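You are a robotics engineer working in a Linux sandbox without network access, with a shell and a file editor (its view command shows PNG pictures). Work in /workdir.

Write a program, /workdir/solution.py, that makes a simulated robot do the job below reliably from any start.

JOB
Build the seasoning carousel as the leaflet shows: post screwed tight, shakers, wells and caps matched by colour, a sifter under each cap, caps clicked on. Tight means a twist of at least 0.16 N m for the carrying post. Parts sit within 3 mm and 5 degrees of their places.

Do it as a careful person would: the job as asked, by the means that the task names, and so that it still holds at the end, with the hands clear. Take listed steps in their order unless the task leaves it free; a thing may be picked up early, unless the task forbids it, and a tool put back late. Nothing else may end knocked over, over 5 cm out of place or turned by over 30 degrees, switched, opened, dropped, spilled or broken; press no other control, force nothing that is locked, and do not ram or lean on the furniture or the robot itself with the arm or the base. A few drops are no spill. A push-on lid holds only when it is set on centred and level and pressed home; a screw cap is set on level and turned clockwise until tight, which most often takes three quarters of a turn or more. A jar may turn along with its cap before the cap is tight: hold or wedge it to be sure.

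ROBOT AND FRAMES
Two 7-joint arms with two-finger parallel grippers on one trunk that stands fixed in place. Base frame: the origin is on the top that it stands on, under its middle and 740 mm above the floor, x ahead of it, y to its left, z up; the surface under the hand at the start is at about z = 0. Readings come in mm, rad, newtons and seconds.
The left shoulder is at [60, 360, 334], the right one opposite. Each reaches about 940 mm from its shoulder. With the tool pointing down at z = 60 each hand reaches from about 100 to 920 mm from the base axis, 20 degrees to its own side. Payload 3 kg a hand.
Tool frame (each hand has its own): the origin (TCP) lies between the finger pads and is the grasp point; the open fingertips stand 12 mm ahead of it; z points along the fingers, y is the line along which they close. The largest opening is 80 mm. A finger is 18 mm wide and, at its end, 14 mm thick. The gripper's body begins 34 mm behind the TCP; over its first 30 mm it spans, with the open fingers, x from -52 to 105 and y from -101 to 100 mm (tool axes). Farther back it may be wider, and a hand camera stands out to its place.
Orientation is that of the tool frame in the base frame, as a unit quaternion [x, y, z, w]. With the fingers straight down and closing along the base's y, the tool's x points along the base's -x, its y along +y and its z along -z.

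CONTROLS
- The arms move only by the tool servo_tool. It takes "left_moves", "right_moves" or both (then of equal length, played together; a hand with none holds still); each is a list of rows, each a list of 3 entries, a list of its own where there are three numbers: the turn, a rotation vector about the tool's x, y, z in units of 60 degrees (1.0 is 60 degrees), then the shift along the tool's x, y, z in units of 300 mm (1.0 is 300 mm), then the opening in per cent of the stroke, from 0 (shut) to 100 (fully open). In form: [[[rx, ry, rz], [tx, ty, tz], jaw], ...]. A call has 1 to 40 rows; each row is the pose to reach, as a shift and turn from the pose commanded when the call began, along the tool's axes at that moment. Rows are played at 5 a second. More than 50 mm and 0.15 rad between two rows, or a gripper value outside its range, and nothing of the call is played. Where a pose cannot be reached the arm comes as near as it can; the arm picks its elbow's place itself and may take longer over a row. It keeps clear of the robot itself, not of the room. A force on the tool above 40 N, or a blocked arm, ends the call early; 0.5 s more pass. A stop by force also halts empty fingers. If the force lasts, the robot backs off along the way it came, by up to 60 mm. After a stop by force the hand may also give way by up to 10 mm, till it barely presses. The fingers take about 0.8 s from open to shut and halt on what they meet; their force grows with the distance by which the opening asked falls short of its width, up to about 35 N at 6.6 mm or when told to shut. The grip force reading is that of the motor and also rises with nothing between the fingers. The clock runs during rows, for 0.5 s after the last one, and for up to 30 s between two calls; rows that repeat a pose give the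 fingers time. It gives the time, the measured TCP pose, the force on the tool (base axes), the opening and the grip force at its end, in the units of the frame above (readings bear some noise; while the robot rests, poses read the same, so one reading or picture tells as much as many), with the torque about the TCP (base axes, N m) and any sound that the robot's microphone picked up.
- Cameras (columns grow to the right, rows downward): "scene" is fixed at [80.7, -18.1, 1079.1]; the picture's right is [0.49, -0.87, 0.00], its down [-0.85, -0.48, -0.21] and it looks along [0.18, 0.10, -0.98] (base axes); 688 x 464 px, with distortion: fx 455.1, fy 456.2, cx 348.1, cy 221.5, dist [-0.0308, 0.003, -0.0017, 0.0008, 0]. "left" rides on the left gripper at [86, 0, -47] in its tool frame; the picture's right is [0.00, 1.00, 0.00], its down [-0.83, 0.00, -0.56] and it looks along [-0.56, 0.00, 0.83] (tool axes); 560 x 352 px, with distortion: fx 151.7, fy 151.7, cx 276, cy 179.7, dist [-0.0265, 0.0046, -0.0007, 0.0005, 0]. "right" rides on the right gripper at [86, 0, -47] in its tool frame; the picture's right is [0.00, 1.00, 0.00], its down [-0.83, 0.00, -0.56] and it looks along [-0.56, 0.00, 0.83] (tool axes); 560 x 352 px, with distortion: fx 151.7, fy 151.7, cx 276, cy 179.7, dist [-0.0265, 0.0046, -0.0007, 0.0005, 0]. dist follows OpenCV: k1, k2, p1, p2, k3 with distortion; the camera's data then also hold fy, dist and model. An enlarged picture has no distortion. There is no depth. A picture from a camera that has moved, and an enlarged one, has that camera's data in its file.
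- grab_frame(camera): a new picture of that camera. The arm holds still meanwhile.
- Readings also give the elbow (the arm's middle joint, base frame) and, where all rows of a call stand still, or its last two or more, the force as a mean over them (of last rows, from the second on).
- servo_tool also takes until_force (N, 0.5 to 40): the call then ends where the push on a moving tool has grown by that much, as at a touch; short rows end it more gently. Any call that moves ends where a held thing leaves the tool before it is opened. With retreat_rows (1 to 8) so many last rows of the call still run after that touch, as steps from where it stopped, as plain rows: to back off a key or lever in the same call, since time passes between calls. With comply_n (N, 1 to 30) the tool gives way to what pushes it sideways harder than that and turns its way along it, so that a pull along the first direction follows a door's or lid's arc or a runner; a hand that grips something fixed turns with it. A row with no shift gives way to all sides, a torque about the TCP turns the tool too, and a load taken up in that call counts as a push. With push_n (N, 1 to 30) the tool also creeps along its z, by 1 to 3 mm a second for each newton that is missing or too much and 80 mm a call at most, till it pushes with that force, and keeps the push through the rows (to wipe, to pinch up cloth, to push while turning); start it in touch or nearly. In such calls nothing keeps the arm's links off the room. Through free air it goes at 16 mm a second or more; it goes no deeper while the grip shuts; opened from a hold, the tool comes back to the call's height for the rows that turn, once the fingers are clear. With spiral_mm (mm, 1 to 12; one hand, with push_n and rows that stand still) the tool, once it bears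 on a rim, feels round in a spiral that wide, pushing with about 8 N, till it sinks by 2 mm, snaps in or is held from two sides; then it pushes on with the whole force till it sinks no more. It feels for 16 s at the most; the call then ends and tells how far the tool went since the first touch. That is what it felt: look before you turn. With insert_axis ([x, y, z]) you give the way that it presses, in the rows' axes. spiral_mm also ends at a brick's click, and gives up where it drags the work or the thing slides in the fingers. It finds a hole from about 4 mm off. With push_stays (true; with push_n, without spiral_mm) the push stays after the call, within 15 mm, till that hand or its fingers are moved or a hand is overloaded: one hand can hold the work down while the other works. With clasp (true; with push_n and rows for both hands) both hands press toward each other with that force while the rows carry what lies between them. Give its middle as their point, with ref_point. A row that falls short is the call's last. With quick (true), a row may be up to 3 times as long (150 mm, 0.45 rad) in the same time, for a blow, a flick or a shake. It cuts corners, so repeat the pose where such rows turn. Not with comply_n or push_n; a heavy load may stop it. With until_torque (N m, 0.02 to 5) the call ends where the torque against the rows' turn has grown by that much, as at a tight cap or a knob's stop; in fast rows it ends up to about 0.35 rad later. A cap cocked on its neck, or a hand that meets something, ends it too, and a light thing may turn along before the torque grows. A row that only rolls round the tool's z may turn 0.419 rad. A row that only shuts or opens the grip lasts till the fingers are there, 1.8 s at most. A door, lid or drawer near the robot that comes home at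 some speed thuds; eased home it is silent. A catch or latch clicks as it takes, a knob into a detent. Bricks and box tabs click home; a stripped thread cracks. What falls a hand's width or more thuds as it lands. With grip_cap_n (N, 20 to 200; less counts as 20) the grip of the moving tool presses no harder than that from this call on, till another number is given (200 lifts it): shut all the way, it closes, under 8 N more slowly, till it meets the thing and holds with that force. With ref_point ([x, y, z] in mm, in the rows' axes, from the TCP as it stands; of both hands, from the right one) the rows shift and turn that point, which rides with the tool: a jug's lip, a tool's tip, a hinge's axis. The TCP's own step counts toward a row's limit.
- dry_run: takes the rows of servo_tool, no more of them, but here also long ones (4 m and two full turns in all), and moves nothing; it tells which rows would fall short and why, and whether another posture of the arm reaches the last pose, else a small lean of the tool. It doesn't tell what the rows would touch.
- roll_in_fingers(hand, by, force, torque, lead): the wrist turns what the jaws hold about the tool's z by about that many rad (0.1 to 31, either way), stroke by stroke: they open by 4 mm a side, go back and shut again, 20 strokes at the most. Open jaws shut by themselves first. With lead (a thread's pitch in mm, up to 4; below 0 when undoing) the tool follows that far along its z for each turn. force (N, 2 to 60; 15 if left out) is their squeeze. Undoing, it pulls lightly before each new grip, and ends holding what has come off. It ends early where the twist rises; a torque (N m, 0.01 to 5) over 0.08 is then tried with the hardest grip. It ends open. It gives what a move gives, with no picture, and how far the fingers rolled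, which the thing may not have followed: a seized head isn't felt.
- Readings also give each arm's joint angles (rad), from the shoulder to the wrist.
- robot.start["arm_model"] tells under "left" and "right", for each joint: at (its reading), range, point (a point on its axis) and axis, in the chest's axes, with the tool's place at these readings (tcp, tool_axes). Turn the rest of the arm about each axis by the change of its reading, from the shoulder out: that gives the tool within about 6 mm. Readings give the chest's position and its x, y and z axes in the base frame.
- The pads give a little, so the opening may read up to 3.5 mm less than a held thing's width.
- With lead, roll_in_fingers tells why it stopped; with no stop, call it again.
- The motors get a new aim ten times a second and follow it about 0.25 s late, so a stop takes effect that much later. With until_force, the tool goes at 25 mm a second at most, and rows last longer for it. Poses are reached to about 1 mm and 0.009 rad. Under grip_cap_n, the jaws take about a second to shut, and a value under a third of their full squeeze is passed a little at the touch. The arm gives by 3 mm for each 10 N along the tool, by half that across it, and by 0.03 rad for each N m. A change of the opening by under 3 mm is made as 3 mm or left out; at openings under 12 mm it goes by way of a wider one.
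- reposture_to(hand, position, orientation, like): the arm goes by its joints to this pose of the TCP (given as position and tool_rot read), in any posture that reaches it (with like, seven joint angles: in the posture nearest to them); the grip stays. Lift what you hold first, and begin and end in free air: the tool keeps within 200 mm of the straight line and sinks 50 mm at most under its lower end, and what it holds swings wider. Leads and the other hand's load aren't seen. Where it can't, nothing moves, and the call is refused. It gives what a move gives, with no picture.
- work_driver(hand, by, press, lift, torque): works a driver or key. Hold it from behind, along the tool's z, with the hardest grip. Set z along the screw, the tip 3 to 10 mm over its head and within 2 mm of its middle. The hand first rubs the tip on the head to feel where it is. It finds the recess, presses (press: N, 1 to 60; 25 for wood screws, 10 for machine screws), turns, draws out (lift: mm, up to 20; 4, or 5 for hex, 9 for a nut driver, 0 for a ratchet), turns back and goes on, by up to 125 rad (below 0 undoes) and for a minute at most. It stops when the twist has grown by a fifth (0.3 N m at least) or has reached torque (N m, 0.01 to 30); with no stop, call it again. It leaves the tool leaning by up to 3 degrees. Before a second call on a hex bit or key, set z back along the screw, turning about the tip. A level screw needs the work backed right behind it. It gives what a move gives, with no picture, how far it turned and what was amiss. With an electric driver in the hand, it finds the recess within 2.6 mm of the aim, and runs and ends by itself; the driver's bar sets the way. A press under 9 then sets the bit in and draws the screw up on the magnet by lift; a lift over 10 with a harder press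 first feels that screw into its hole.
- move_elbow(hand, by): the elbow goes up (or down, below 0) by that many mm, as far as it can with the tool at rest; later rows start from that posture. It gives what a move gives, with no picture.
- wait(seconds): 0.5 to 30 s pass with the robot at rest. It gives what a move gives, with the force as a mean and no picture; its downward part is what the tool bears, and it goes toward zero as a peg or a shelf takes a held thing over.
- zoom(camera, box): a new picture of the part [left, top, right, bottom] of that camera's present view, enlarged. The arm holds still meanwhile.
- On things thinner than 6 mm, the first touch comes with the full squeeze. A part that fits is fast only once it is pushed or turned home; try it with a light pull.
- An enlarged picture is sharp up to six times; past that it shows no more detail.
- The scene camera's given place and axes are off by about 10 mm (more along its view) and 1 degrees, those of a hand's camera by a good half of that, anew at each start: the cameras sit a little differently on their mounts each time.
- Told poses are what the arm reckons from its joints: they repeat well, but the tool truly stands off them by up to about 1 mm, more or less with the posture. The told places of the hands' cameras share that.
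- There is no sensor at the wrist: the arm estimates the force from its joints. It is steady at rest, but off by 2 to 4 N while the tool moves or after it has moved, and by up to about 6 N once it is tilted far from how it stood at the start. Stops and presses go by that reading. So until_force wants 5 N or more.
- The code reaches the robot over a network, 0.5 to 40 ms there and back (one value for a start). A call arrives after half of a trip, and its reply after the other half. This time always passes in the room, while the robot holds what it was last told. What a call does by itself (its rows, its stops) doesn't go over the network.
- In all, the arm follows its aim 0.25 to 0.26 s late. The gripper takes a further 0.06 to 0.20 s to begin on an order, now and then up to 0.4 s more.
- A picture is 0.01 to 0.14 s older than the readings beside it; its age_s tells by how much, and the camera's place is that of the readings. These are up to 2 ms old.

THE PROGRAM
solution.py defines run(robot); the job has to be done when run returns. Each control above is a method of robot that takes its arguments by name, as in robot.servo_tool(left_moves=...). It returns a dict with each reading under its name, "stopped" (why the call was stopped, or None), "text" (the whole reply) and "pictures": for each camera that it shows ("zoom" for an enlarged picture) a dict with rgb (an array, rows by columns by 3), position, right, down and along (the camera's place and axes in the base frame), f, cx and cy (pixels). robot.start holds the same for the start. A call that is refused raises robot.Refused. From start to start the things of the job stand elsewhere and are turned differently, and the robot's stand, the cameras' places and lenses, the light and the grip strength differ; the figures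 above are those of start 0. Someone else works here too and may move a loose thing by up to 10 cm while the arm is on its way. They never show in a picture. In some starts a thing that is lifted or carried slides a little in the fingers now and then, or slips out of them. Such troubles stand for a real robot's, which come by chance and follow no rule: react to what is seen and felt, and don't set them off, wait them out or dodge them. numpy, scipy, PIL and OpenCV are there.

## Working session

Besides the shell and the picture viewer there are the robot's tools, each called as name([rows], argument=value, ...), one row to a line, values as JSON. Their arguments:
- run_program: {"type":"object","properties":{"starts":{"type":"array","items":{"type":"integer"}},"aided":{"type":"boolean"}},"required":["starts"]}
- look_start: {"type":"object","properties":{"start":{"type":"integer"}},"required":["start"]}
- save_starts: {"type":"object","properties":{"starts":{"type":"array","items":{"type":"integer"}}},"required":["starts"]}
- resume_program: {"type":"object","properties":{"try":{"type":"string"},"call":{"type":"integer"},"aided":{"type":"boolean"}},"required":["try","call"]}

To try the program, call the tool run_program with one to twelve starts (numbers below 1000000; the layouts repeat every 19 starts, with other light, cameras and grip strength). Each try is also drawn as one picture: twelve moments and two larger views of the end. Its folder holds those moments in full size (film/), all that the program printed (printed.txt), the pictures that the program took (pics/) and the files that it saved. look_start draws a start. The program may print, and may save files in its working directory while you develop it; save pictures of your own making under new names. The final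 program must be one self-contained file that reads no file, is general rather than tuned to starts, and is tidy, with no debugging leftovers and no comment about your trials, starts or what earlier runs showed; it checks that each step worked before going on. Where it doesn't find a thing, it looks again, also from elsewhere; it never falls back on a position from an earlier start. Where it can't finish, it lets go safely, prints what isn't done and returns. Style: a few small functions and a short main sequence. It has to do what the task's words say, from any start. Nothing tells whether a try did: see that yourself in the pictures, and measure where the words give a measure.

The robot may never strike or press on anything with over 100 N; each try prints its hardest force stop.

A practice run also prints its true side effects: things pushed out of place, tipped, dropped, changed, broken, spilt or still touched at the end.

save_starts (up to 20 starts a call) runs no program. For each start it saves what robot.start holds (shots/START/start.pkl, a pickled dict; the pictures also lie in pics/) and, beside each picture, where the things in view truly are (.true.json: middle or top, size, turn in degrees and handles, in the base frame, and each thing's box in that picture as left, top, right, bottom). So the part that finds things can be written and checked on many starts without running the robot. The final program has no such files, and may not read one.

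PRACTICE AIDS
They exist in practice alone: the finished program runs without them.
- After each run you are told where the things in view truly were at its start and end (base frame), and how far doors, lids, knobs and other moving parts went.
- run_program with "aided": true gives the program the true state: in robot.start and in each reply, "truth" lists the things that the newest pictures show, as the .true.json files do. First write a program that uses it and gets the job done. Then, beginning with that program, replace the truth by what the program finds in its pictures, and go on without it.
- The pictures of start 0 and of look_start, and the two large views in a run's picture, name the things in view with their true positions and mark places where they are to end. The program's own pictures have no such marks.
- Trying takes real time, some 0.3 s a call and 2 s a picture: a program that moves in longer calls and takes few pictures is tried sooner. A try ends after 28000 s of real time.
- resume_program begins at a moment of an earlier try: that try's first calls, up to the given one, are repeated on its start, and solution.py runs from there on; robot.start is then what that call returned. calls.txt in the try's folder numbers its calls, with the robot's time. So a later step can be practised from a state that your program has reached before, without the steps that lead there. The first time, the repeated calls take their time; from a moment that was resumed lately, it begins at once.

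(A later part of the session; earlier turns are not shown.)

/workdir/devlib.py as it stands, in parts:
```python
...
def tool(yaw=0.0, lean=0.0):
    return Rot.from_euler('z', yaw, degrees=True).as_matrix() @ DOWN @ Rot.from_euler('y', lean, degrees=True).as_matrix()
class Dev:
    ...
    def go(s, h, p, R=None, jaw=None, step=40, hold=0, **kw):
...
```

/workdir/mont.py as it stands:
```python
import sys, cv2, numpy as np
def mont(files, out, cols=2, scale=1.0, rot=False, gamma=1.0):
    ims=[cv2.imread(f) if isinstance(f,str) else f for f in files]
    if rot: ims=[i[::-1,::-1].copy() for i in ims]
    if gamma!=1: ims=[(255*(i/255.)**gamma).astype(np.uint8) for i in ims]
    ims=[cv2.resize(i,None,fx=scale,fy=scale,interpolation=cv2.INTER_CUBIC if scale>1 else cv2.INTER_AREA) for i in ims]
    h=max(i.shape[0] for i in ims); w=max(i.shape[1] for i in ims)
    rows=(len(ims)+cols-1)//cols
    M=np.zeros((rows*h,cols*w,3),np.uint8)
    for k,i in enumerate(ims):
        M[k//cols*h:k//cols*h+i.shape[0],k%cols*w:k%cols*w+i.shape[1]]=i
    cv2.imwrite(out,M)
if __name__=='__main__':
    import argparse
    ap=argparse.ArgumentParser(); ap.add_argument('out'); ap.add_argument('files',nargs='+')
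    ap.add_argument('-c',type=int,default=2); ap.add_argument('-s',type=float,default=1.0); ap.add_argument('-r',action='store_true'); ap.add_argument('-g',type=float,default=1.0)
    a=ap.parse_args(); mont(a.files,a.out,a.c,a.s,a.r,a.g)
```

```bash
cd /workdir; R=runs/005_start0; cat $R/printed.txt | sed -e "s/\"[a-z]* joints allow a turn about the tool's z of: [^\"]*\"//; s/T \[[^]]*\] //; s/'hardest press of base, trunk or arm so far/HP/; s/hand out of reach, approached as far as the arm can//" | cut -c1-250 | head -48
```

```text
go left [380 425 330] err [-0.7 -0.2 -0.2] F [-0.1, 0.3, 1.7] w 79.9 q [-0.183, -0.716, -0.017, 2.728, -0.01, 1.124, -0.192] None [] []
go left [380 330 330] err [-0.4 -0.6 -0.4] F [-0.3, -0.3, 0.7] w 79.9 q [0.291, -0.744, -0.182, 2.737, -0.136, 1.143, -1.356] None [] []
go left [380.   242.94 325.02] err [-0.2   0.36  0.18] F [0.8, 1.1, 1.2] w 79.9 q [0.672, -0.824, -0.737, 2.861, 0.583, 0.934, -1.824] None [] []
go right [380 -50 260] err [-0.4 -0.3 -0.1] F [-1.7, 0.1, 0.6] w 79.9 q [0.553, -0.216, 0.216, 2.508, 0.056, 0.841, 0.731] None [] []
go right [380 -50 260] err [-0.3 -0.1 -0.3] F [-3.2, -0.2, 0.7] w 79.9 q [0.698, -0.209, 0.072, 2.506, 0.023, 0.843, -0.824] None [] []
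go right [380  50 260] err [-0.3  0.3 -0.5] F [-0.9, 1.3, 0.4] w 79.9 q [0.749, 0.009, 0.161, 2.258, -0.002, 0.878, -0.661] None [] []
go right [380  50 260] err [-0.2  0.1 -0.5] F [-0.5, 0.7, 0.9] w 79.9 q [0.735, 0.005, 0.175, 2.262, -0.007, 0.871, 0.92] None [] []
go right [ 306 -245  200] err [ 0.1 -0.2 -0.1] F [-1.3, 1.7, 2.3] w 79.9 q [1.077, -0.904, -0.841, 3.033, -0.785, 0.974, 0.981] None [] []
go right [ 306.  -245.    43.5] err [  0.2  -1.2 139. ] F [-2.0, -0.6, -0.2] w 79.9 q [1.162, -0.911, -0.981, 3.033, -0.918, 0.976, 1.058] stopped in row 2 (right hand): the arm was blocked (forearm on something outside); the commanded pose is now th
go right [ 306.  -245.    13.5] err [ -0.6  10.6 167.6] F [-0.9, 0.2, 2.0] w 79.9 q [1.211, -0.876, -0.981, 3.023, -0.909, 0.949, 1.093] stopped in row 2 (right hand): the arm was blocked (forearm on something outside); the commanded pose is now the 
go right [ 306.  -245.    13.5] err [ -0.5   8.9 138.7] F [-1.7, -0.6, 1.4] w 0.0 q [1.265, -0.784, -1.108, 3.03, -1.012, 0.841, 1.133] None [] ["right : row 1 (row 1: the arm would meet the robot's body; short by 4.0 mm and 0.0 rad)", , HP: 59 N', '
go right [ 306 -245  200] err [  0.4   8.8 -12.1] F [-1.7, -0.4, 1.4] w 0.0 q [1.175, -0.88, -0.93, 3.023, -0.871, 0.958, 1.061] stopped in row 3 (right hand): the arm was blocked (forearm on something outside); the commanded pose is now the measured
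go right [380.   60.  289.5] err [0.1 0.4 0.2] F [-1.9, 0.9, 0.7] w 0.0 q [2.536, -0.513, -1.503, 2.164, -0.579, 1.093, -0.236] None [] [, HP: 371 N', 'stops so far: 3']
go right [380  60 330] err [ -2.2   2.3 -31.8] F [-1.0, -0.3, 1.1] w 0.0 q [2.379, -0.536, -1.393, 2.264, -0.571, 0.911, -0.267] stopped in row 3 (right hand): the arm was blocked (forearm on something outside); the commanded pose is now the measured
go right [380  60 280] err [-0.3  0.1  0.4] F [-1.7, -1.3, 0.5] w 0.0 q [2.545, -0.449, -1.536, 2.182, -0.522, 1.042, -0.272] None [] [, HP: 371 N', 'stops so far: 4']
go right [ 306 -245  200] err [-0.4 -0.1 -0.6] F [-2.1, 0.8, 0.8] w 0.0 q [1.091, -0.918, -0.86, 3.033, -0.805, 0.986, 0.997] None [] [, HP: 371 N', 'stops so far: 4']
go right [ 306.  -245.    33.5] err [  1.5  10.  150.1] F [-0.3, 0.4, 1.6] w 0.0 q [1.203, -0.878, -0.972, 3.018, -0.895, 0.953, 1.082] stopped in row 2 (right hand): the arm was blocked (forearm on something outside); the commanded pose is now the m
go right [ 306.  -245.     8.5] err [  1.3   8.1 138.7] F [-2.8, 0.3, 1.7] w 0.0 q [1.257, -0.738, -1.11, 3.032, -1.011, 0.794, 1.122] None [] ["right : row 2 (row 2: the arm would meet the robot's body; short by 34.0 mm and 0.0 rad)", , HP: 371 N', 
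go right [ 307.3 -236.9  147.2] err [-0.1  0.  -0.1] F [-2.7, 0.3, 2.0] w 79.7 q [1.257, -0.738, -1.11, 3.032, -1.011, 0.792, 1.122] None [] [, HP: 371 N', 'stops so far: 5']
go right [ 306 -245  200] err [ -0.6  15.5 -19.7] F [-1.0, -0.5, -0.8] w 79.7 q [1.234, -0.871, -0.99, 3.019, -0.92, 0.941, 1.112] stopped in row 2 (right hand): the arm was blocked (forearm on something outside); the commanded pose is now the measur
go right [ 390 -247  200] err [ 0.2 -0.4 -0.4] F [-2.0, 0.8, 0.3] w 79.7 q [1.347, -0.757, -1.133, 2.793, -0.873, 0.948, 0.955] None [] [, HP: 371 N', 'stops so far: 6']
go right [ 390 -247  127] err [-0.5  0.1 -0.5] F [-2.4, -0.5, 1.8] w 79.7 q [1.564, -0.534, -1.447, 2.813, -0.983, 0.653, 1.005] None [] [, HP: 371 N', 'stops so far: 6']
go right [ 390 -247   97] err [-0.1  0.1 -0.2] F [-1.5, -0.5, 1.1] w 79.7 q [1.777, -0.44, -1.682, 2.8, -1.023, 0.52, 1.038] None [] [, HP: 371 N', 'stops so far: 6']
go right [ 390 -247   97] err [-0.2  0.  -0.3] F [-1.5, -0.6, 1.4] w 31.9 q [1.777, -0.44, -1.682, 2.8, -1.023, 0.52, 1.038] None [] [, HP: 371 N', 'stops so far: 6']
go right [ 390 -247  200] err [ 0.6  0.4 -0.3] F [-2.5, 0.1, -0.1] w 31.9 q [1.34, -0.737, -1.121, 2.793, -0.855, 0.934, 0.946] None [] [, HP: 371 N', 'stops so far: 6']
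go right [380  60 323] err [  3.4 -76.8 -31.2] F [-1.0, 0.7, 0.1] w 31.9 q [2.166, -0.614, -1.246, 2.34, -0.656, 1.124, 0.14] stopped in row 12 (right hand): the arm was blocked; the commanded pose is now the measured one [] [, 'the right forearm lea
go right [380  60 330] err [  2.7 -76.3 -38.2] F [-0.9, 1.5, 0.9] w 31.9 q [2.129, -0.572, -1.222, 2.351, -0.613, 1.087, 0.103] stopped in row 2 (right hand): the arm was blocked (forearm on something outside); the commanded pose is now the measured 
go right [380  60 280] err [-0.3 -0.5  0.2] F [-1.4, 0.6, 0.1] w 31.9 q [2.553, -0.527, -1.524, 2.176, -0.607, 1.079, -0.216] None [] [, HP: 371 N', 'stops so far: 8']
go right [ 390 -247  200] err [-0.4 -1.1  0.6] F [-1.3, 1.6, 0.1] w 31.9 q [1.285, -0.693, -1.068, 2.805, -0.803, 0.897, 0.906] None [] [, HP: 371 N', 'stops so far: 8']
go right [ 390 -247  117] err [-0.5 -1.1  0.8] F [-0.9, -0.4, -0.4] w 31.9 q [1.571, -0.379, -1.438, 2.831, -0.836, 0.52, 0.906] None [] [, HP: 371 N', 'stops so far: 8']
go right [ 390 -247   92] err [-0.9 -0.9  4.4] F [-0.7, -1.4, 0.1] w 31.9 q [1.789, -0.286, -1.658, 2.831, -0.803, 0.405, 0.888] stopped in row 1 (right hand): the force on the tool changed by as much as was asked; the commanded pose now lies on the 
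go right [ 389.1 -247.9   96.4] err [-0.1  0.   0. ] F [-0.8, -1.1, 0.2] w 79.7 q [1.789, -0.286, -1.658, 2.831, -0.803, 0.403, 0.888] None [] [, HP: 371 N', 'stops so far: 8']
go right [ 390 -247  200] err [0.2 0.5 0. ] F [-0.9, -1.3, -0.3] w 79.7 q [1.286, -0.675, -1.063, 2.801, -0.785, 0.887, 0.897] None [] [, HP: 371 N', 'stops so far: 8']
go right [ 218 -213  200] err [43.2 -7.  -0.2] F [0.3, -0.5, 0.8] w 79.7 q [-0.387, -1.721, 1.251, 3.03, 1.267, 1.756, -0.279] None [] ['right : row 4 (row 4: joint 2, 4 at its end (1 is at the shoulder); short by 8.0 mm and 0.0 rad)', , HP: 371 N', 
go right [ 218 -213   45] err [ 44.1  -6.1 145.9] F [-1.9, -1.2, 1.2] w 79.7 q [-0.384, -1.723, 1.295, 3.033, 1.309, 1.754, -0.278] None [] ['right : row 1 (row 1: joint 2, 4 at its end (1 is at the shoulder); short by 30.0 mm and 0.0 rad)', , HP: 37
go right [ 218 -213   15] err [ 45.8  -4.9 166.4] F [-3.0, 0.6, 1.8] w 79.7 q [-0.389, -1.721, 1.34, 3.032, 1.349, 1.754, -0.279] None [] ['right : row 2 (row 2: joint 2, 4 at its end (1 is at the shoulder); short by 11.0 mm and 0.0 rad)', , HP: 371 
go right [ 218 -213   15] err [ 45.8  -5.  166.3] F [-2.8, 0.3, 1.7] w 0.0 q [-0.387, -1.721, 1.34, 3.032, 1.349, 1.754, -0.279] None [] [, HP: 371 N', 'stops so far: 8']
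go right [ 218 -213  200] err [ 47.7  -4.4 166.8] F [-0.6, 0.5, 0.5] w 0.0 q [-0.497, -1.452, 0.695, 2.719, 0.7, 1.785, -0.227] None [] [, HP: 371 N', 'stops so far: 8']
go right [380  60 284] err [ 49.   -3.8 163.6] F [-1.6, -1.5, -0.1] w 0.0 q [-0.883, -0.602, 1.379, 1.752, 0.585, 1.538, -1.145] None [] [, HP: 371 N', 'stops so far: 8']
go right [380  60 330] err [ 49.5  -3.4 163.1] F [1.8, 0.4, 1.2] w 0.0 q [-0.408, -0.531, 0.888, 2.159, 1.306, 1.196, -1.527] None [] [, HP: 371 N', 'stops so far: 8']
go right [380  60 280] err [ 49.3  -3.8 163.1] F [-1.1, -1.6, 0.7] w 0.0 q [-0.873, -0.564, 1.395, 1.765, 0.557, 1.513, -1.122] None [] [, HP: 371 N', 'stops so far: 8']
go right [ 218 -213  200] err [ 47.3  -3.7 166.8] F [-1.7, -0.6, 1.7] w 0.0 q [-0.461, -1.431, 0.684, 2.726, 0.686, 1.758, -0.195] None [] [, HP: 371 N', 'stops so far: 8']
go right [ 218 -213   35] err [ 45.6  -5.3 166.4] F [-0.9, -0.6, 0.9] w 0.0 q [-0.302, -1.45, 1.159, 3.033, 1.141, 1.503, -0.201] None [] [, HP: 371 N', 'stops so far: 8']
go right [ 218 -213   10] err [ 46.   -4.3 166.7] F [-0.6, 0.6, 0.9] w 0.0 q [-0.38, -1.721, 1.363, 3.035, 1.372, 1.749, -0.278] None [] [, HP: 371 N', 'stops so far: 8']
go right [ 264.  -217.3  176.7] err [0.2 0.1 0. ] F [-0.2, -0.4, 0.7] w 79.7 q [-0.387, -1.716, 1.361, 3.03, 1.367, 1.749, -0.279] None [] [, HP: 371 N', 'stops so far: 8']
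go right [ 218 -213  200] err [ 46.1  -4.2 -23.4] F [-0.2, -0.6, 0.8] w 79.7 q [-0.387, -1.716, 1.361, 3.03, 1.367, 1.749, -0.279] None [] ['right : row 1 (row 1: joint 2, 4 at its end (1 is at the shoulder); short by 27.0 mm and 0.0 rad)', , HP: 371
go right [380 -25 200] err [ -75.3 -146.8  -23.3] F [-2.2, 1.6, -0.8] w 79.7 q [-0.531, -1.499, 1.374, 2.854, 1.347, 1.569, -0.25] None [] ["right : row 2 (row 2: the arm would meet the robot's body; short by 10.0 mm and 0.0 rad)", , HP: 371 N', 'sto
go right [380 -25  55] err [ -77.1 -147.7  -22.2] F [-0.5, -0.8, 3.2] w 79.4 q [-0.796, -0.96, 1.93, 2.801, 1.665, 0.888, -0.372] None [] [, HP: 371 N', 'stops so far: 8']
```

View /workdir/runs/005_start0/film.png

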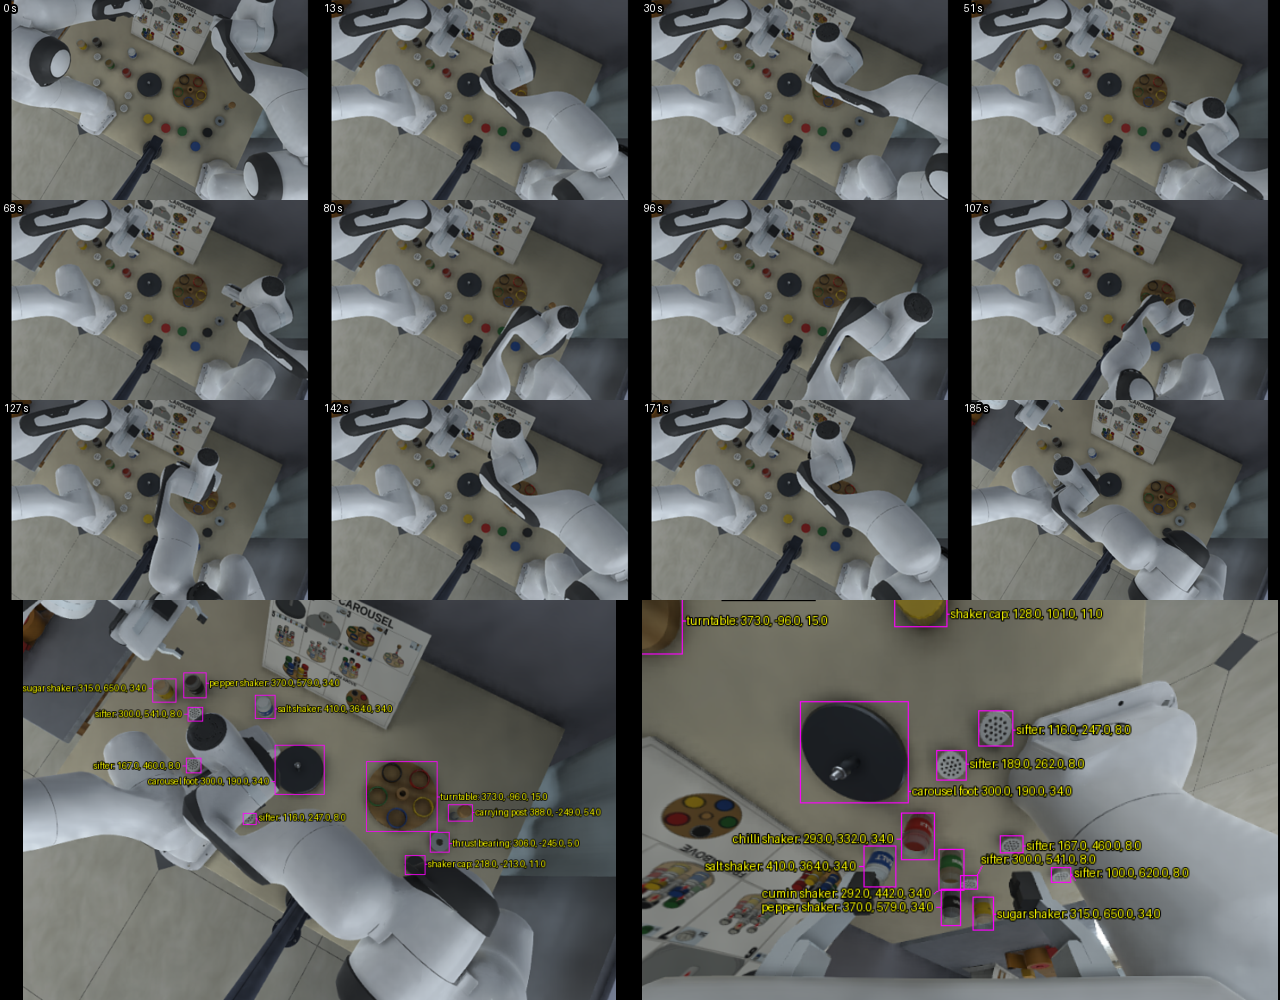

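```bash
cd /workdir; R=runs/005_start0; ls $R | head; python3 - <<'EOF'
import pickle, cv2, numpy as np
from mont import mont
L=pickle.load(open('runs/005_start0/log.pkl','rb'))
d={t:p['rgb'][:,:,::-1].copy() for t,p,s in L}
mont([d[k] for k in ['hand0','hand90','fingers','fingers0','post_held','post_under']],'tmp/a.png',2,1.3,True,0.7)
EOF
```

```text
calls.txt
film
film.png
log.pkl
pics
printed.txt
solution.py
```

View /workdir/tmp/a.png

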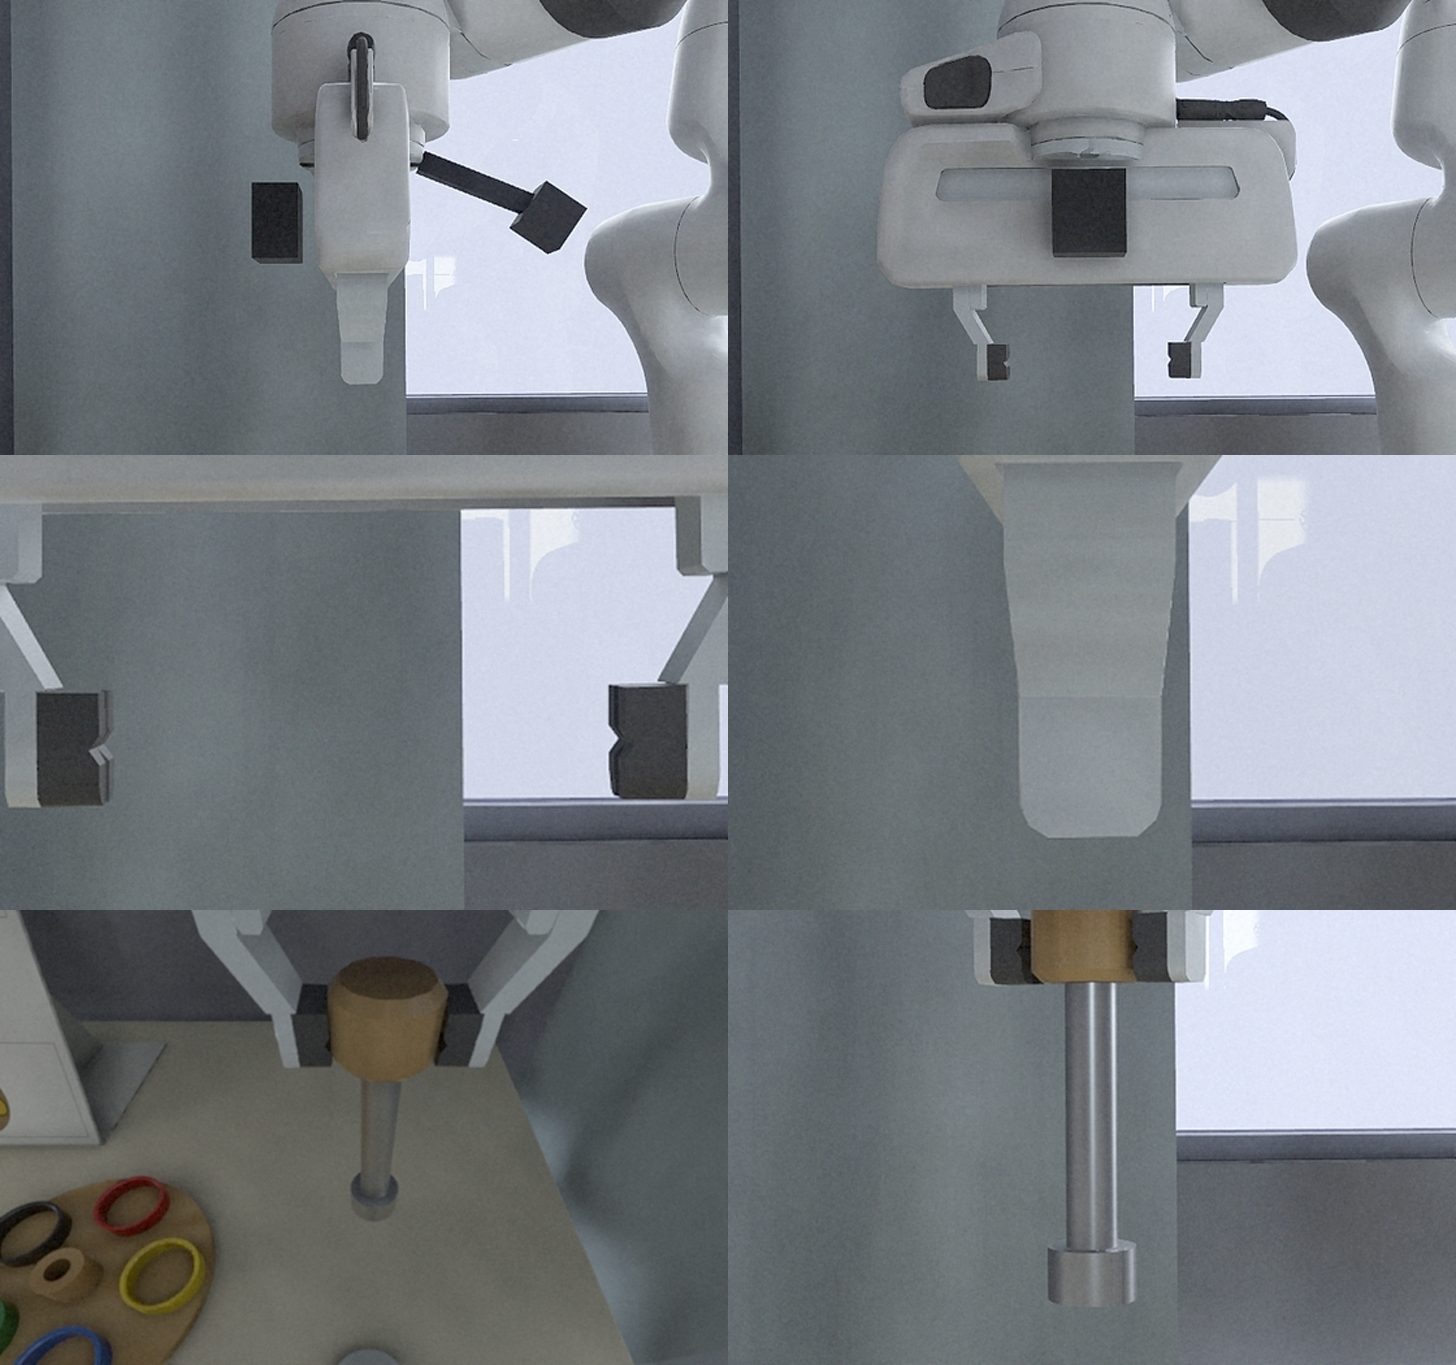

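```bash
cd /workdir; cat > kin0.py <<'EOF'
import numpy as np
def rx(a): c,s=np.cos(a),np.sin(a); return np.array([[1,0,0,0],[0,c,-s,0],[0,s,c,0],[0,0,0,1.]])
def rz(a): c,s=np.cos(a),np.sin(a); return np.array([[c,-s,0,0],[s,c,0,0],[0,0,1,0],[0,0,0,1.]])
def tr(*v): T=np.eye(4); T[:3,3]=v; return T
h=np.pi/2
DH=[(0,333,0),(0,0,-h),(0,316,h),(82.5,0,h),(-82.5,384,-h),(0,0,h),(88,0,h)]
def fk(q,side=-1):
    qp=[q[0],q[1],q[2],-q[3],q[4],np.pi-q[5],q[6]+np.pi/4]
    T=tr(60,-360,1); out=[T]
    for (a,d,al),t in zip(DH,qp):
        T=T@rx(al)@tr(a,0,d)@rz(t); out.append(T)
    out.append(T@tr(0,0,207)@rz(-np.pi/4+np.pi))
    if side>0:
        M=np.diag([1,-1,1,1.]); out=[M@T for T in out]
    return out
SP={1:[(0,-80,0,55),(0,-30,0,60),(0,0,-120,60),(0,0,-170,60)],2:[(0,0,30,55),(0,0,80,55),(0,-120,0,55),(0,-170,0,55)],3:[(0,0,-60,50),(0,0,-100,60),(80,60,0,52),(80,20,0,52)],
4:[(0,0,20,52),(0,0,60,52),(-80,95,0,55),(-80,60,0,52)],5:[(0,30,0,50),(0,82,0,50),(0,0,-220,55),(0,52,-180,40),(0,80,-140,30),(0,88,-95,30),(0,95,-50,30)],6:[(0,0,9,50),(85,35,0,45),(85,0,0,45)],7:[(0,0,70,45)]}
if __name__=='__main__':
    np.set_printoptions(precision=1,suppress=True,linewidth=150)
    import pickle
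    for i in (0,1,5):
        s=pickle.load(open(f'shots/{i}/start.pkl','rb'))
        for hnd,sd in (('left',1),('right',-1)):
            m=s['arm_model'][hnd]; F=fk(m['at'],sd)
            print(hnd,F[-1][:3,3], s[hnd+'_position'], F[4][:3,3], s[hnd+'_elbow'], np.round(F[-1][:3,0],3).tolist(), m['tool_axes'][0])
    for q in ([1.162,-0.911,-0.981,3.033,-0.918,0.976,1.058],[1.211,-0.876,-0.981,3.023,-0.909,0.949,1.093],[2.379,-0.536,-1.393,2.264,-0.571,0.911,-0.267],[2.166,-0.614,-1.246,2.34,-0.656,1.124,0.14],[2.545,-0.449,-1.536,2.182,-0.522,1.042,-0.272],[1.077,-0.904,-0.841,3.033,-0.785,0.974,0.981],[1.265,-0.784,-1.108,3.03,-1.012,0.841,1.133],[2.553,-0.527,-1.524,2.176,-0.607,1.079,-0.216]):
        F=fk(q); best=min(((F[l]@[*s[:3],1])[1]-s[3],l,(F[l]@[*s[:3],1])[:3].round().tolist()) for l in SP for s in SP[l])
        print(best, F[4][:3,3])
EOF
python3 kin0.py; grep -o "the right [a-z ]* lea[^']*" runs/005_start0/printed.txt | sort | uniq -c; grep -o "stopped in row[^[]*" runs/005_start0/printed.txt | sed 's/row [0-9]*//' | sort | uniq -c
```

```text
left [519.6 425.3 242.9] [519.9, 425.0, 242.9] [102.8 365.2 657.7] [103.2, 365.1, 658.1] [-1.0, -0.0, 0.001] [-1.0, 0.0001, 0.0007]
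right [554.3 -77.2 332.7] [554.3, -77.3, 332.8] [ 149.7 -310.3  644.1] [150.0, -310.1, 643.9] [-1.0, 0.001, -0.002] [-1.0, 0.0012, -0.0021]
left [554.6 -94.9 284.8] [554.5, -94.9, 284.8] [211.2 223.8 589.4] [210.9, 224.0, 589.0] [-1.0, 0.0, -0.0] [-1.0, 0.0, -0.0002]
right [ 351.5 -513.4  270.1] [351.7, -513.5, 270.1] [ -37.9 -295.9  638.9] [-37.9, -296.0, 639.0] [-1.0, -0.001, -0.001] [-1.0, -0.0014, -0.0006]
left [499.5 380.5 298.8] [499.7, 380.4, 298.9] [ 51.2 357.9 660.5] [51.0, 357.9, 661.2] [-1.0, -0.0, 0.001] [-1.0, -0.0002, 0.0004]
right [ 613.5 -101.   326.4] [613.5, -101.0, 326.4] [ 190.7 -304.   628. ] [191.0, -304.1, 628.3] [-1.0, -0.001, 0.001] [-1.0, -0.0014, 0.0009]
(np.float64(-683.8597687200129), 4, [53.0, -632.0, 525.0]) [  34.8 -590.5  563.9]
(np.float64(-677.475296147988), 4, [69.0, -625.0, 533.0]) [  49.  -583.8  571.6]
(np.float64(-500.3146132919185), 3, [155.0, -450.0, 554.0]) [ 223.7 -404.1  613.1]
(np.float64(-532.1286151857735), 3, [143.0, -482.0, 543.0]) [ 214.8 -449.1  607.5]
(np.float64(-481.18038020952696), 2, [15.0, -426.0, 334.0]) [ 217.7 -367.4  619.9]
(np.float64(-673.1538371962215), 4, [35.0, -621.0, 538.0]) [  12.6 -577.8  572.7]
(np.float64(-666.4519726140982), 4, [85.0, -614.0, 546.0]) [  71.1 -570.1  583.8]
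(np.float64(-481.53782789117713), 2, [16.0, -427.0, 334.0]) [ 235.2 -377.8  609.1]
      1 the right forearm leant on something, up to 114 N
      1 the right forearm leant on something, up to 20 N
      1 the right forearm leant on something, up to 284 N
      1 the right forearm leant on something, up to 31 N
      1 the right forearm leant on something, up to 371 N
      1 the right forearm leant on something, up to 39 N
      1 the right forearm leant on something, up to 70 N
      1 the right forearm leant on something, up to 81 N
      1 the right forearm leant on something, up to 94 N
      8 stopped in  (right hand): the arm was blocked (forearm on something outside); the commanded pose is now the measured one 
      8 stopped in  (right hand): the arm was blocked (forearm on something outside); the commanded pose is now the measured one']
      1 stopped in  (right hand): the arm was blocked; the commanded pose is now the measured one 
      1 stopped in  (right hand): the arm was blocked; the commanded pose is now the measured one']
      2 stopped in  (right hand): the force on the tool changed by as much as was asked; the commanded pose now lies on the row's line, as far along as the tool got 
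      2 stopped in  (right hand): the force on the tool changed by as much as was asked; the commanded pose now lies on the row's line, as far along as the tool got"]
      1 stopped in  (right hand): the force on the tool passed its limit at 41 N (the readings are from after the stop); the commanded pose is now the measured one 
      1 stopped in  (right hand): the force on the tool passed its limit at 41 N (the readings are from after the stop); the commanded pose is now the measured one']
      1 stopped in  (right hand): the force on the tool passed its limit at 61 N (the readings are from after the stop); the commanded pose is now the measured one 
      1 stopped in  (right hand): the force on the tool passed its limit at 61 N (the readings are from after the stop); the commanded pose is now the measured one']
      1 stopped in  (right hand): the force on the tool passed its limit at 99 N (the readings are from after the stop); the commanded pose is now the measured one 
      1 stopped in  (right hand): the force on the tool passed its limit at 99 N (the readings are from after the stop); the commanded pose is now the measured one']
```

```bash
cd /workdir; cat > exp.py <<'EOF'
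def run(robot):
    d = Dev(robot); log = []
    def shot(tag, h):
        p = robot.grab_frame(camera=h)['pictures'][h]; log.append((tag, p))
        pickle.dump(log, open('log.pkl', 'wb'))
    d.go('left', [480, 330, 420], tool(0))
    d.go('left', [480, 330, 480], tool(-70))
    for i, p in enumerate(([480, 250, 520], [560, 150, 600], [330, 50, 600])):
        R = Rot.from_euler('x', -35, degrees=True).as_matrix() @ tool(-90)
        d.go('left', p, R); shot(f'r{i}', 'left')
    d.go('left', [480, 330, 520], tool(-45))
    d.go('left', [480, 330, 520], tool(45))
    R = Rot.from_euler('x', 35, degrees=True).as_matrix() @ tool(90)
    d.go('left', [480, 380, 520], R); shot('l0', 'left')
    d.go('left', [400, 500, 450], R); shot('l1', 'left')
EOF
cat devlib.py exp.py > solution.py
```

```text
(no output)
```

run_program(starts=[0])

```text
start 0: the program ran to its end; ended at 19 s after 14 calls; force stops 0; side effects: none; picture: runs/006_start0/film.png
truly, at the start (base frame, mm): thrust bearing middle [306.0, -245.0, 5.0], turned -78.0 degrees; turntable middle [380.0, -25.0, 15.0], turned -70.0 degrees; salt shaker middle [410.0, 364.0, 34.0], turned -75.0 degrees; sifter middle [116.0, 247.0, 8.0], turned -111.0 degrees; sugar shaker middle [315.0, 650.0, 34.0], turned -108.0 degrees; sifter middle [189.0, 262.0, 8.0], turned -74.0 degrees; chilli shaker middle [294.0, 331.0, 34.0], turned -97.0 degrees; sifter middle [167.0, 460.0, 8.0], turned -95.0 degrees; pepper shaker middle [370.0, 579.0, 34.0], turned -92.0 degrees; sifter middle [300.0, 541.0, 8.0], turned -82.0 degrees; cumin shaker middle [292.0, 442.0, 34.0], turned -85.0 degrees; sifter middle [100.0, 620.0, 8.0], turned -94.0 degrees; carrying post middle [390.0, -247.0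, 54.0], turned -66.0 degrees; shaker cap middle [123.0, -189.0, 11.0], turned -85.0 degrees; shaker cap middle [128.0, 101.0, 11.0], turned -90.0 degrees; shaker cap middle [132.0, -7.0, 11.0], turned -95.0 degrees
truly, at the end (base frame, mm): thrust bearing middle [306.0, -245.0, 5.0], turned -78.0 degrees; turntable middle [380.0, -25.0, 15.0], turned -70.0 degrees; salt shaker middle [410.0, 364.0, 34.0], turned -75.0 degrees; sifter middle [116.0, 247.0, 8.0], turned -111.0 degrees; sugar shaker middle [315.0, 650.0, 34.0], turned -108.0 degrees; sifter middle [189.0, 262.0, 8.0], turned -74.0 degrees; chilli shaker middle [294.0, 331.0, 34.0], turned -97.0 degrees; sifter middle [167.0, 460.0, 8.0], turned -95.0 degrees; pepper shaker middle [370.0, 579.0, 34.0], turned -92.0 degrees; sifter middle [300.0, 541.0, 8.0], turned -82.0 degrees; cumin shaker middle [292.0, 442.0, 34.0], turned -85.0 degrees; sifter middle [100.0, 620.0, 8.0], turned -94.0 degrees; carrying post middle [390.0, -247.0, 54.0], turned -66.0 degrees; shaker cap middle [123.0, -189.0, 11.0], turned -85.0 degrees; shaker cap middle [128.0, 101.0, 11.0], turned -90.0 degrees; shaker cap middle [132.0, -7.0, 11.0], turned -95.0 degrees
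go left [480 330 420] err [-0.6 -0.4  0.3] F [-1.4, 0.3, 0.0] T [-0.07, -0.14, 0.0] w 79.9 q [-0.073, -0.442, 0.122, 2.29, 0.054, 1.29, 0.023] None [] ["left joints allow a turn about the tool's z of: [4.712, -2.967]"]
go left [480 330 480] err [-0.7  0.   0.4] F [-1.3, -1.7, -0.5] T [0.17, -0.07, 0.1] w 79.9 q [0.141, -0.44, -0.056, 2.14, -0.024, 1.438, -1.129] None [] ["left joints allow a turn about the tool's z of: [3.491, -4.363]"]
go left [480 250 520] err [ 0.1 -0.3  0.4] F [-0.5, 1.3, -0.2] T [-0.09, -0.02, 0.09] w 79.9 q [0.321, -0.456, -0.255, 2.131, 0.499, 1.417, -1.555] None [] ["left joints allow a turn about the tool's z of: [3.142, -3.84]"]
go left [560 150 600] err [ 0.2 -0.2 -0.4] F [0.5, 1.0, 1.1] T [0.01, 0.1, 0.07] w 79.9 q [0.4, -0.127, -0.19, 1.644, 0.567, 1.497, -1.37] None [] ["left joints allow a turn about the tool's z of: [2.269, -3.316]"]
go left [330  50 600] err [-0.3 -0.4 -0.6] F [-0.1, 1.3, 1.6] T [-0.04, 0.03, 0.01] w 79.9 q [0.492, -0.667, 0.103, 2.161, 0.581, 1.318, -1.04] None [] ["left joints allow a turn about the tool's z of: [3.84, -3.316]"]
go left [480 330 520] err [ 0.4  0.3 -0.1] F [-0.8, -0.1, -0.2] T [0.02, 0.03, 0.13] w 79.9 q [0.07, -0.417, 0.002, 2.019, -0.002, 1.541, -0.714] None [] ["left joints allow a turn about the tool's z of: [3.142, -2.967]"]
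go left [480 330 520] err [ 0.  -0.1  0. ] F [-1.0, 0.1, 1.0] T [-0.09, -0.03, 0.15] w 79.9 q [-0.19, -0.428, 0.202, 2.018, 0.082, 1.548, 0.778] None [] ["left joints allow a turn about the tool's z of: [4.712, -1.396]"]
go left [480 380 520] err [-0.5 -0.2 -0.1] F [-1.0, -1.3, -1.1] T [0.16, 0.0, 0.03] w 79.9 q [-0.436, -0.482, 0.518, 2.091, -0.382, 1.499, 1.628] None [] ["left joints allow a turn about the tool's z of: [5.585, -1.571]"]
go left [400 500 450] err [-0.4  0.6 -0.3] F [-1.1, -0.7, -1.5] T [0.19, -0.05, 0.07] w 79.9 q [-0.445, -0.733, 0.258, 2.52, -0.449, 1.215, 1.464] None [] ["left joints allow a turn about the tool's z of: [5.585, -1.745]"]
```

```bash
cd /workdir; R=$(ls -d runs/* | tail -1); python3 - <<EOF
import pickle, cv2, numpy as np
from mont import mont
L=pickle.load(open('$R/log.pkl','rb'))
mont([p['rgb'][:,:,::-1].copy() for t,p in L],'tmp/a.png',2,1.4,True,0.7)
EOF
```

```text
(no output)
```

View /workdir/tmp/a.png

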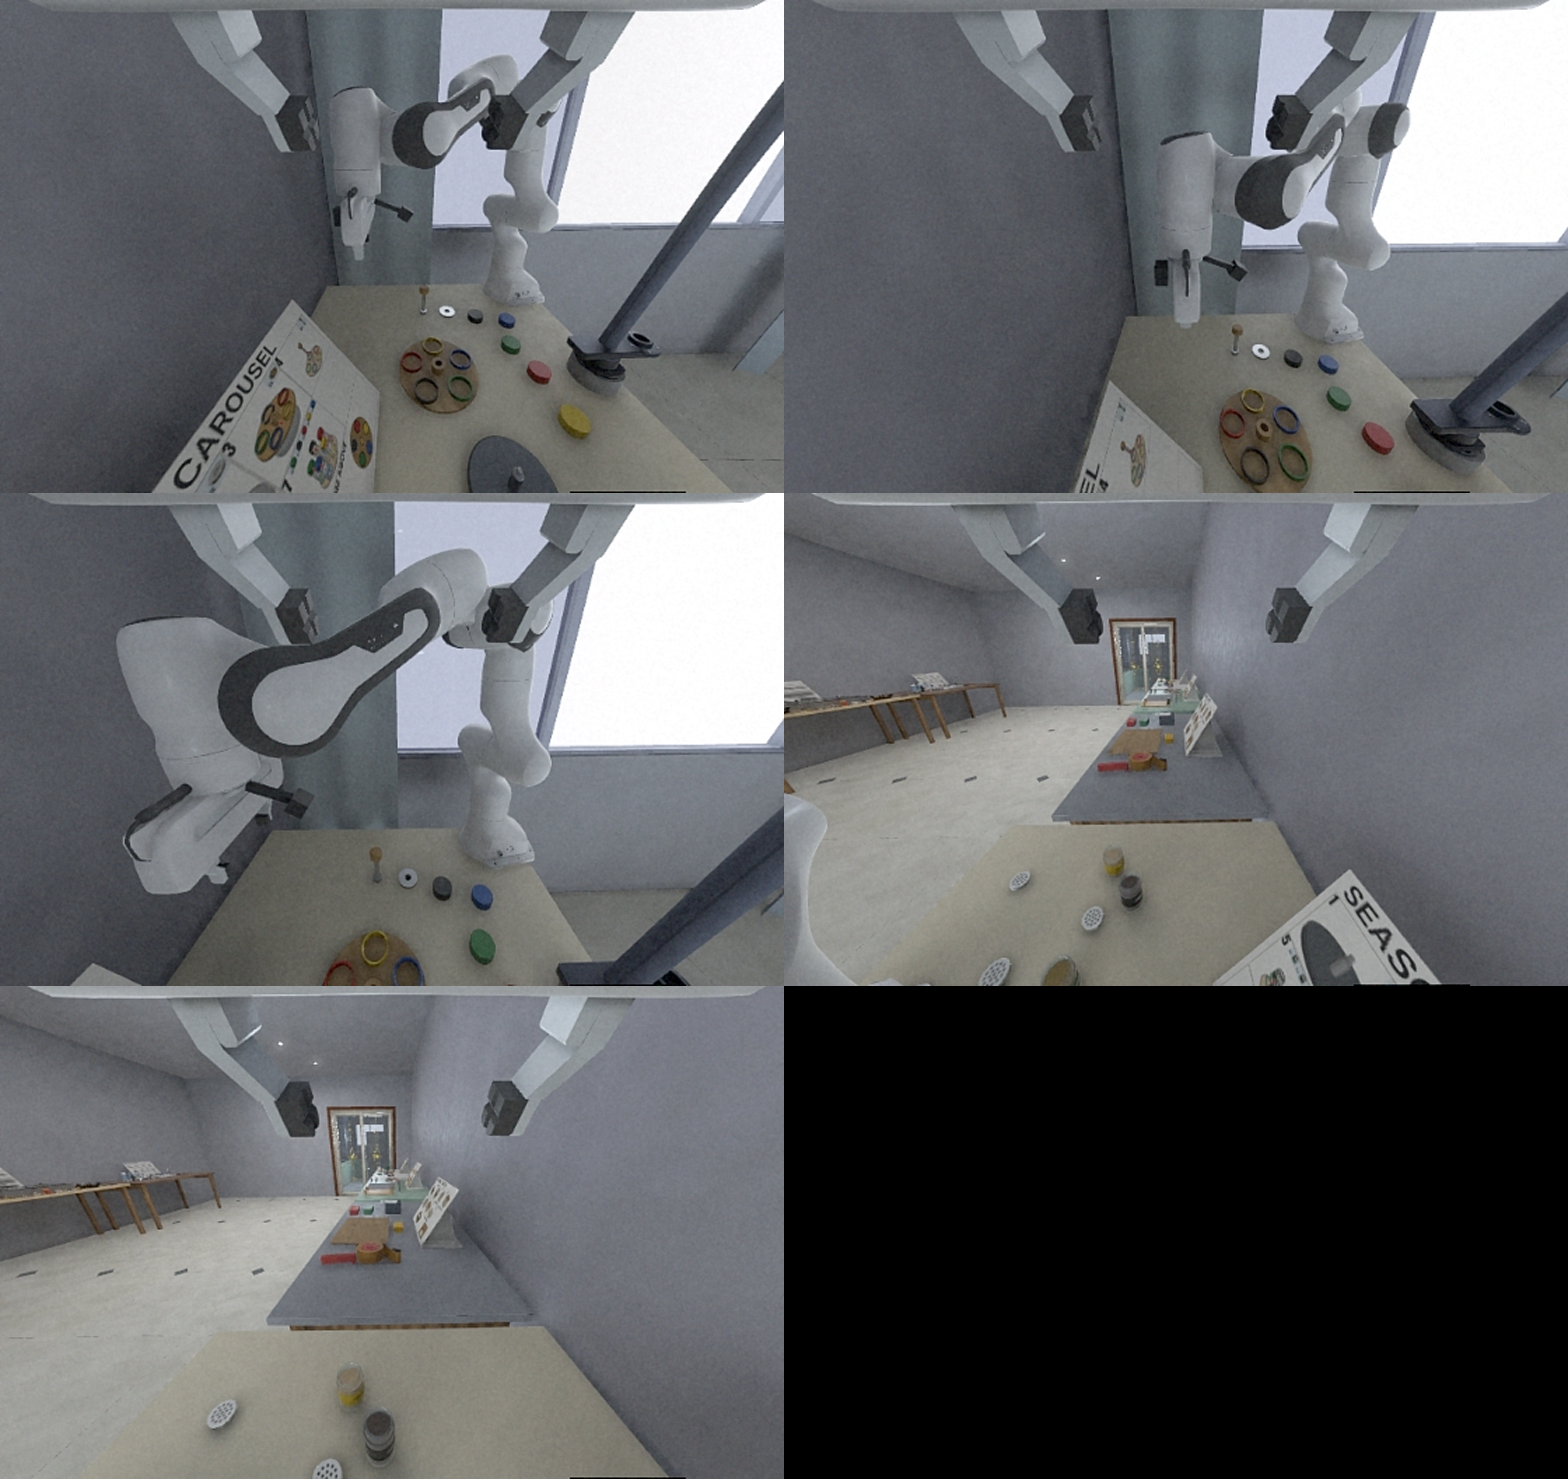

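```bash
cd /workdir; R=$(ls -d runs/* | tail -1); python3 - <<EOF
import pickle, cv2, numpy as np
np.set_printoptions(precision=1,suppress=True)
L=[p for t,p in pickle.load(open('$R/log.pkl','rb'))]
def ray(i,u,v):
    p=L[i]; u=(u-784*(i%2))/1.4; v=(v-493*(i//2))/1.4; u=559-u; v=351-v
    K=np.array([[p['f'],0,p['cx']],[0,p['fy'],p['cy']],[0,0,1]])
    x=cv2.undistortPoints(np.array([[[u,v]]],float),K,p['dist']).ravel()
    return p['position'], x[0]*p['right']+x[1]*p['down']+p['along']
def onz(i,u,v,z=0):
    o,d=ray(i,u,v); return o+d*(z-o[2])/d[2]
def tri(obs,dim=3):
    A=0;b=0
    for o in obs:
        o,d=ray(*o); o=o[:dim]; d=d[:dim]/np.linalg.norm(d[:dim]); M=np.eye(dim)-np.outer(d,d); A=A+M; b=b+M@o
    return np.linalg.solve(A,b)
print('table corners',onz(0,327,286),onz(1,1125,316),onz(2,275,829),onz(3,1277,820),onz(3,1010,826),onz(4,546,1326),onz(4,222,1331))
print('curtain edge',tri([(0,433,228),(1,1243,248),(2,398,750)],2))
print('curtain edge x sill',tri([(0,433,228),(1,1243,248),(2,398,750)]))
print('mullion',tri([(0,556,222),(1,1377,243),(2,547,745)]))
print('corner',tri([(0,331,270),(1,1135,300)],2))
print('leaflet top right',tri([(0,292,300),(1,1112,382),(2,93,964)]), 'low right', onz(0,378,386), onz(1,1202,466))
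print('mast foot',tri([(0,612,340),(1,1465,412)]), 'clamp tip', tri([(0,570,339),(1,1412,402),(2,559,965)]))
for i,u,v in [(0,775,110),(1,1560,310),(2,775,850)]:
    o,d=ray(i,u,v); print('mast at y=0', o+d*(0-o[1])/d[1], 'x=0',o+d*(0-o[0])/d[0])
EOF
```

```text
table corners [ 777.2 -431.3    0. ] [ 780.3 -433.5    0. ] [ 766.1 -431.8    0. ] [798.1 823.5   0. ] [-56.6 796.9   0. ] [795.5 820.6   0. ] [-41.3 805.2   0. ]
curtain edge [ 327.3 -476.8]
curtain edge x sill [ 318.4 -530.7  249.5]
mullion [-206.7 -517.9  277.5]
corner [ 685.8 -242.5]
leaflet top right [667.5  26.6 270.4] low right [524.8   0.5  -0. ] [514.9  15.7   0. ]
mast foot [ -5.   -5.9 130.6] clamp tip [ 59.5 -36.9 105.5]
mast at y=0 [-76.4   0.  581.6] x=0 [  0.   47.6 571.9]
mast at y=0 [ -9.    0.  383.2] x=0 [  0.    3.9 386.5]
mast at y=0 [-40.2   0.  410.7] x=0 [  0.  16. 430.]
```

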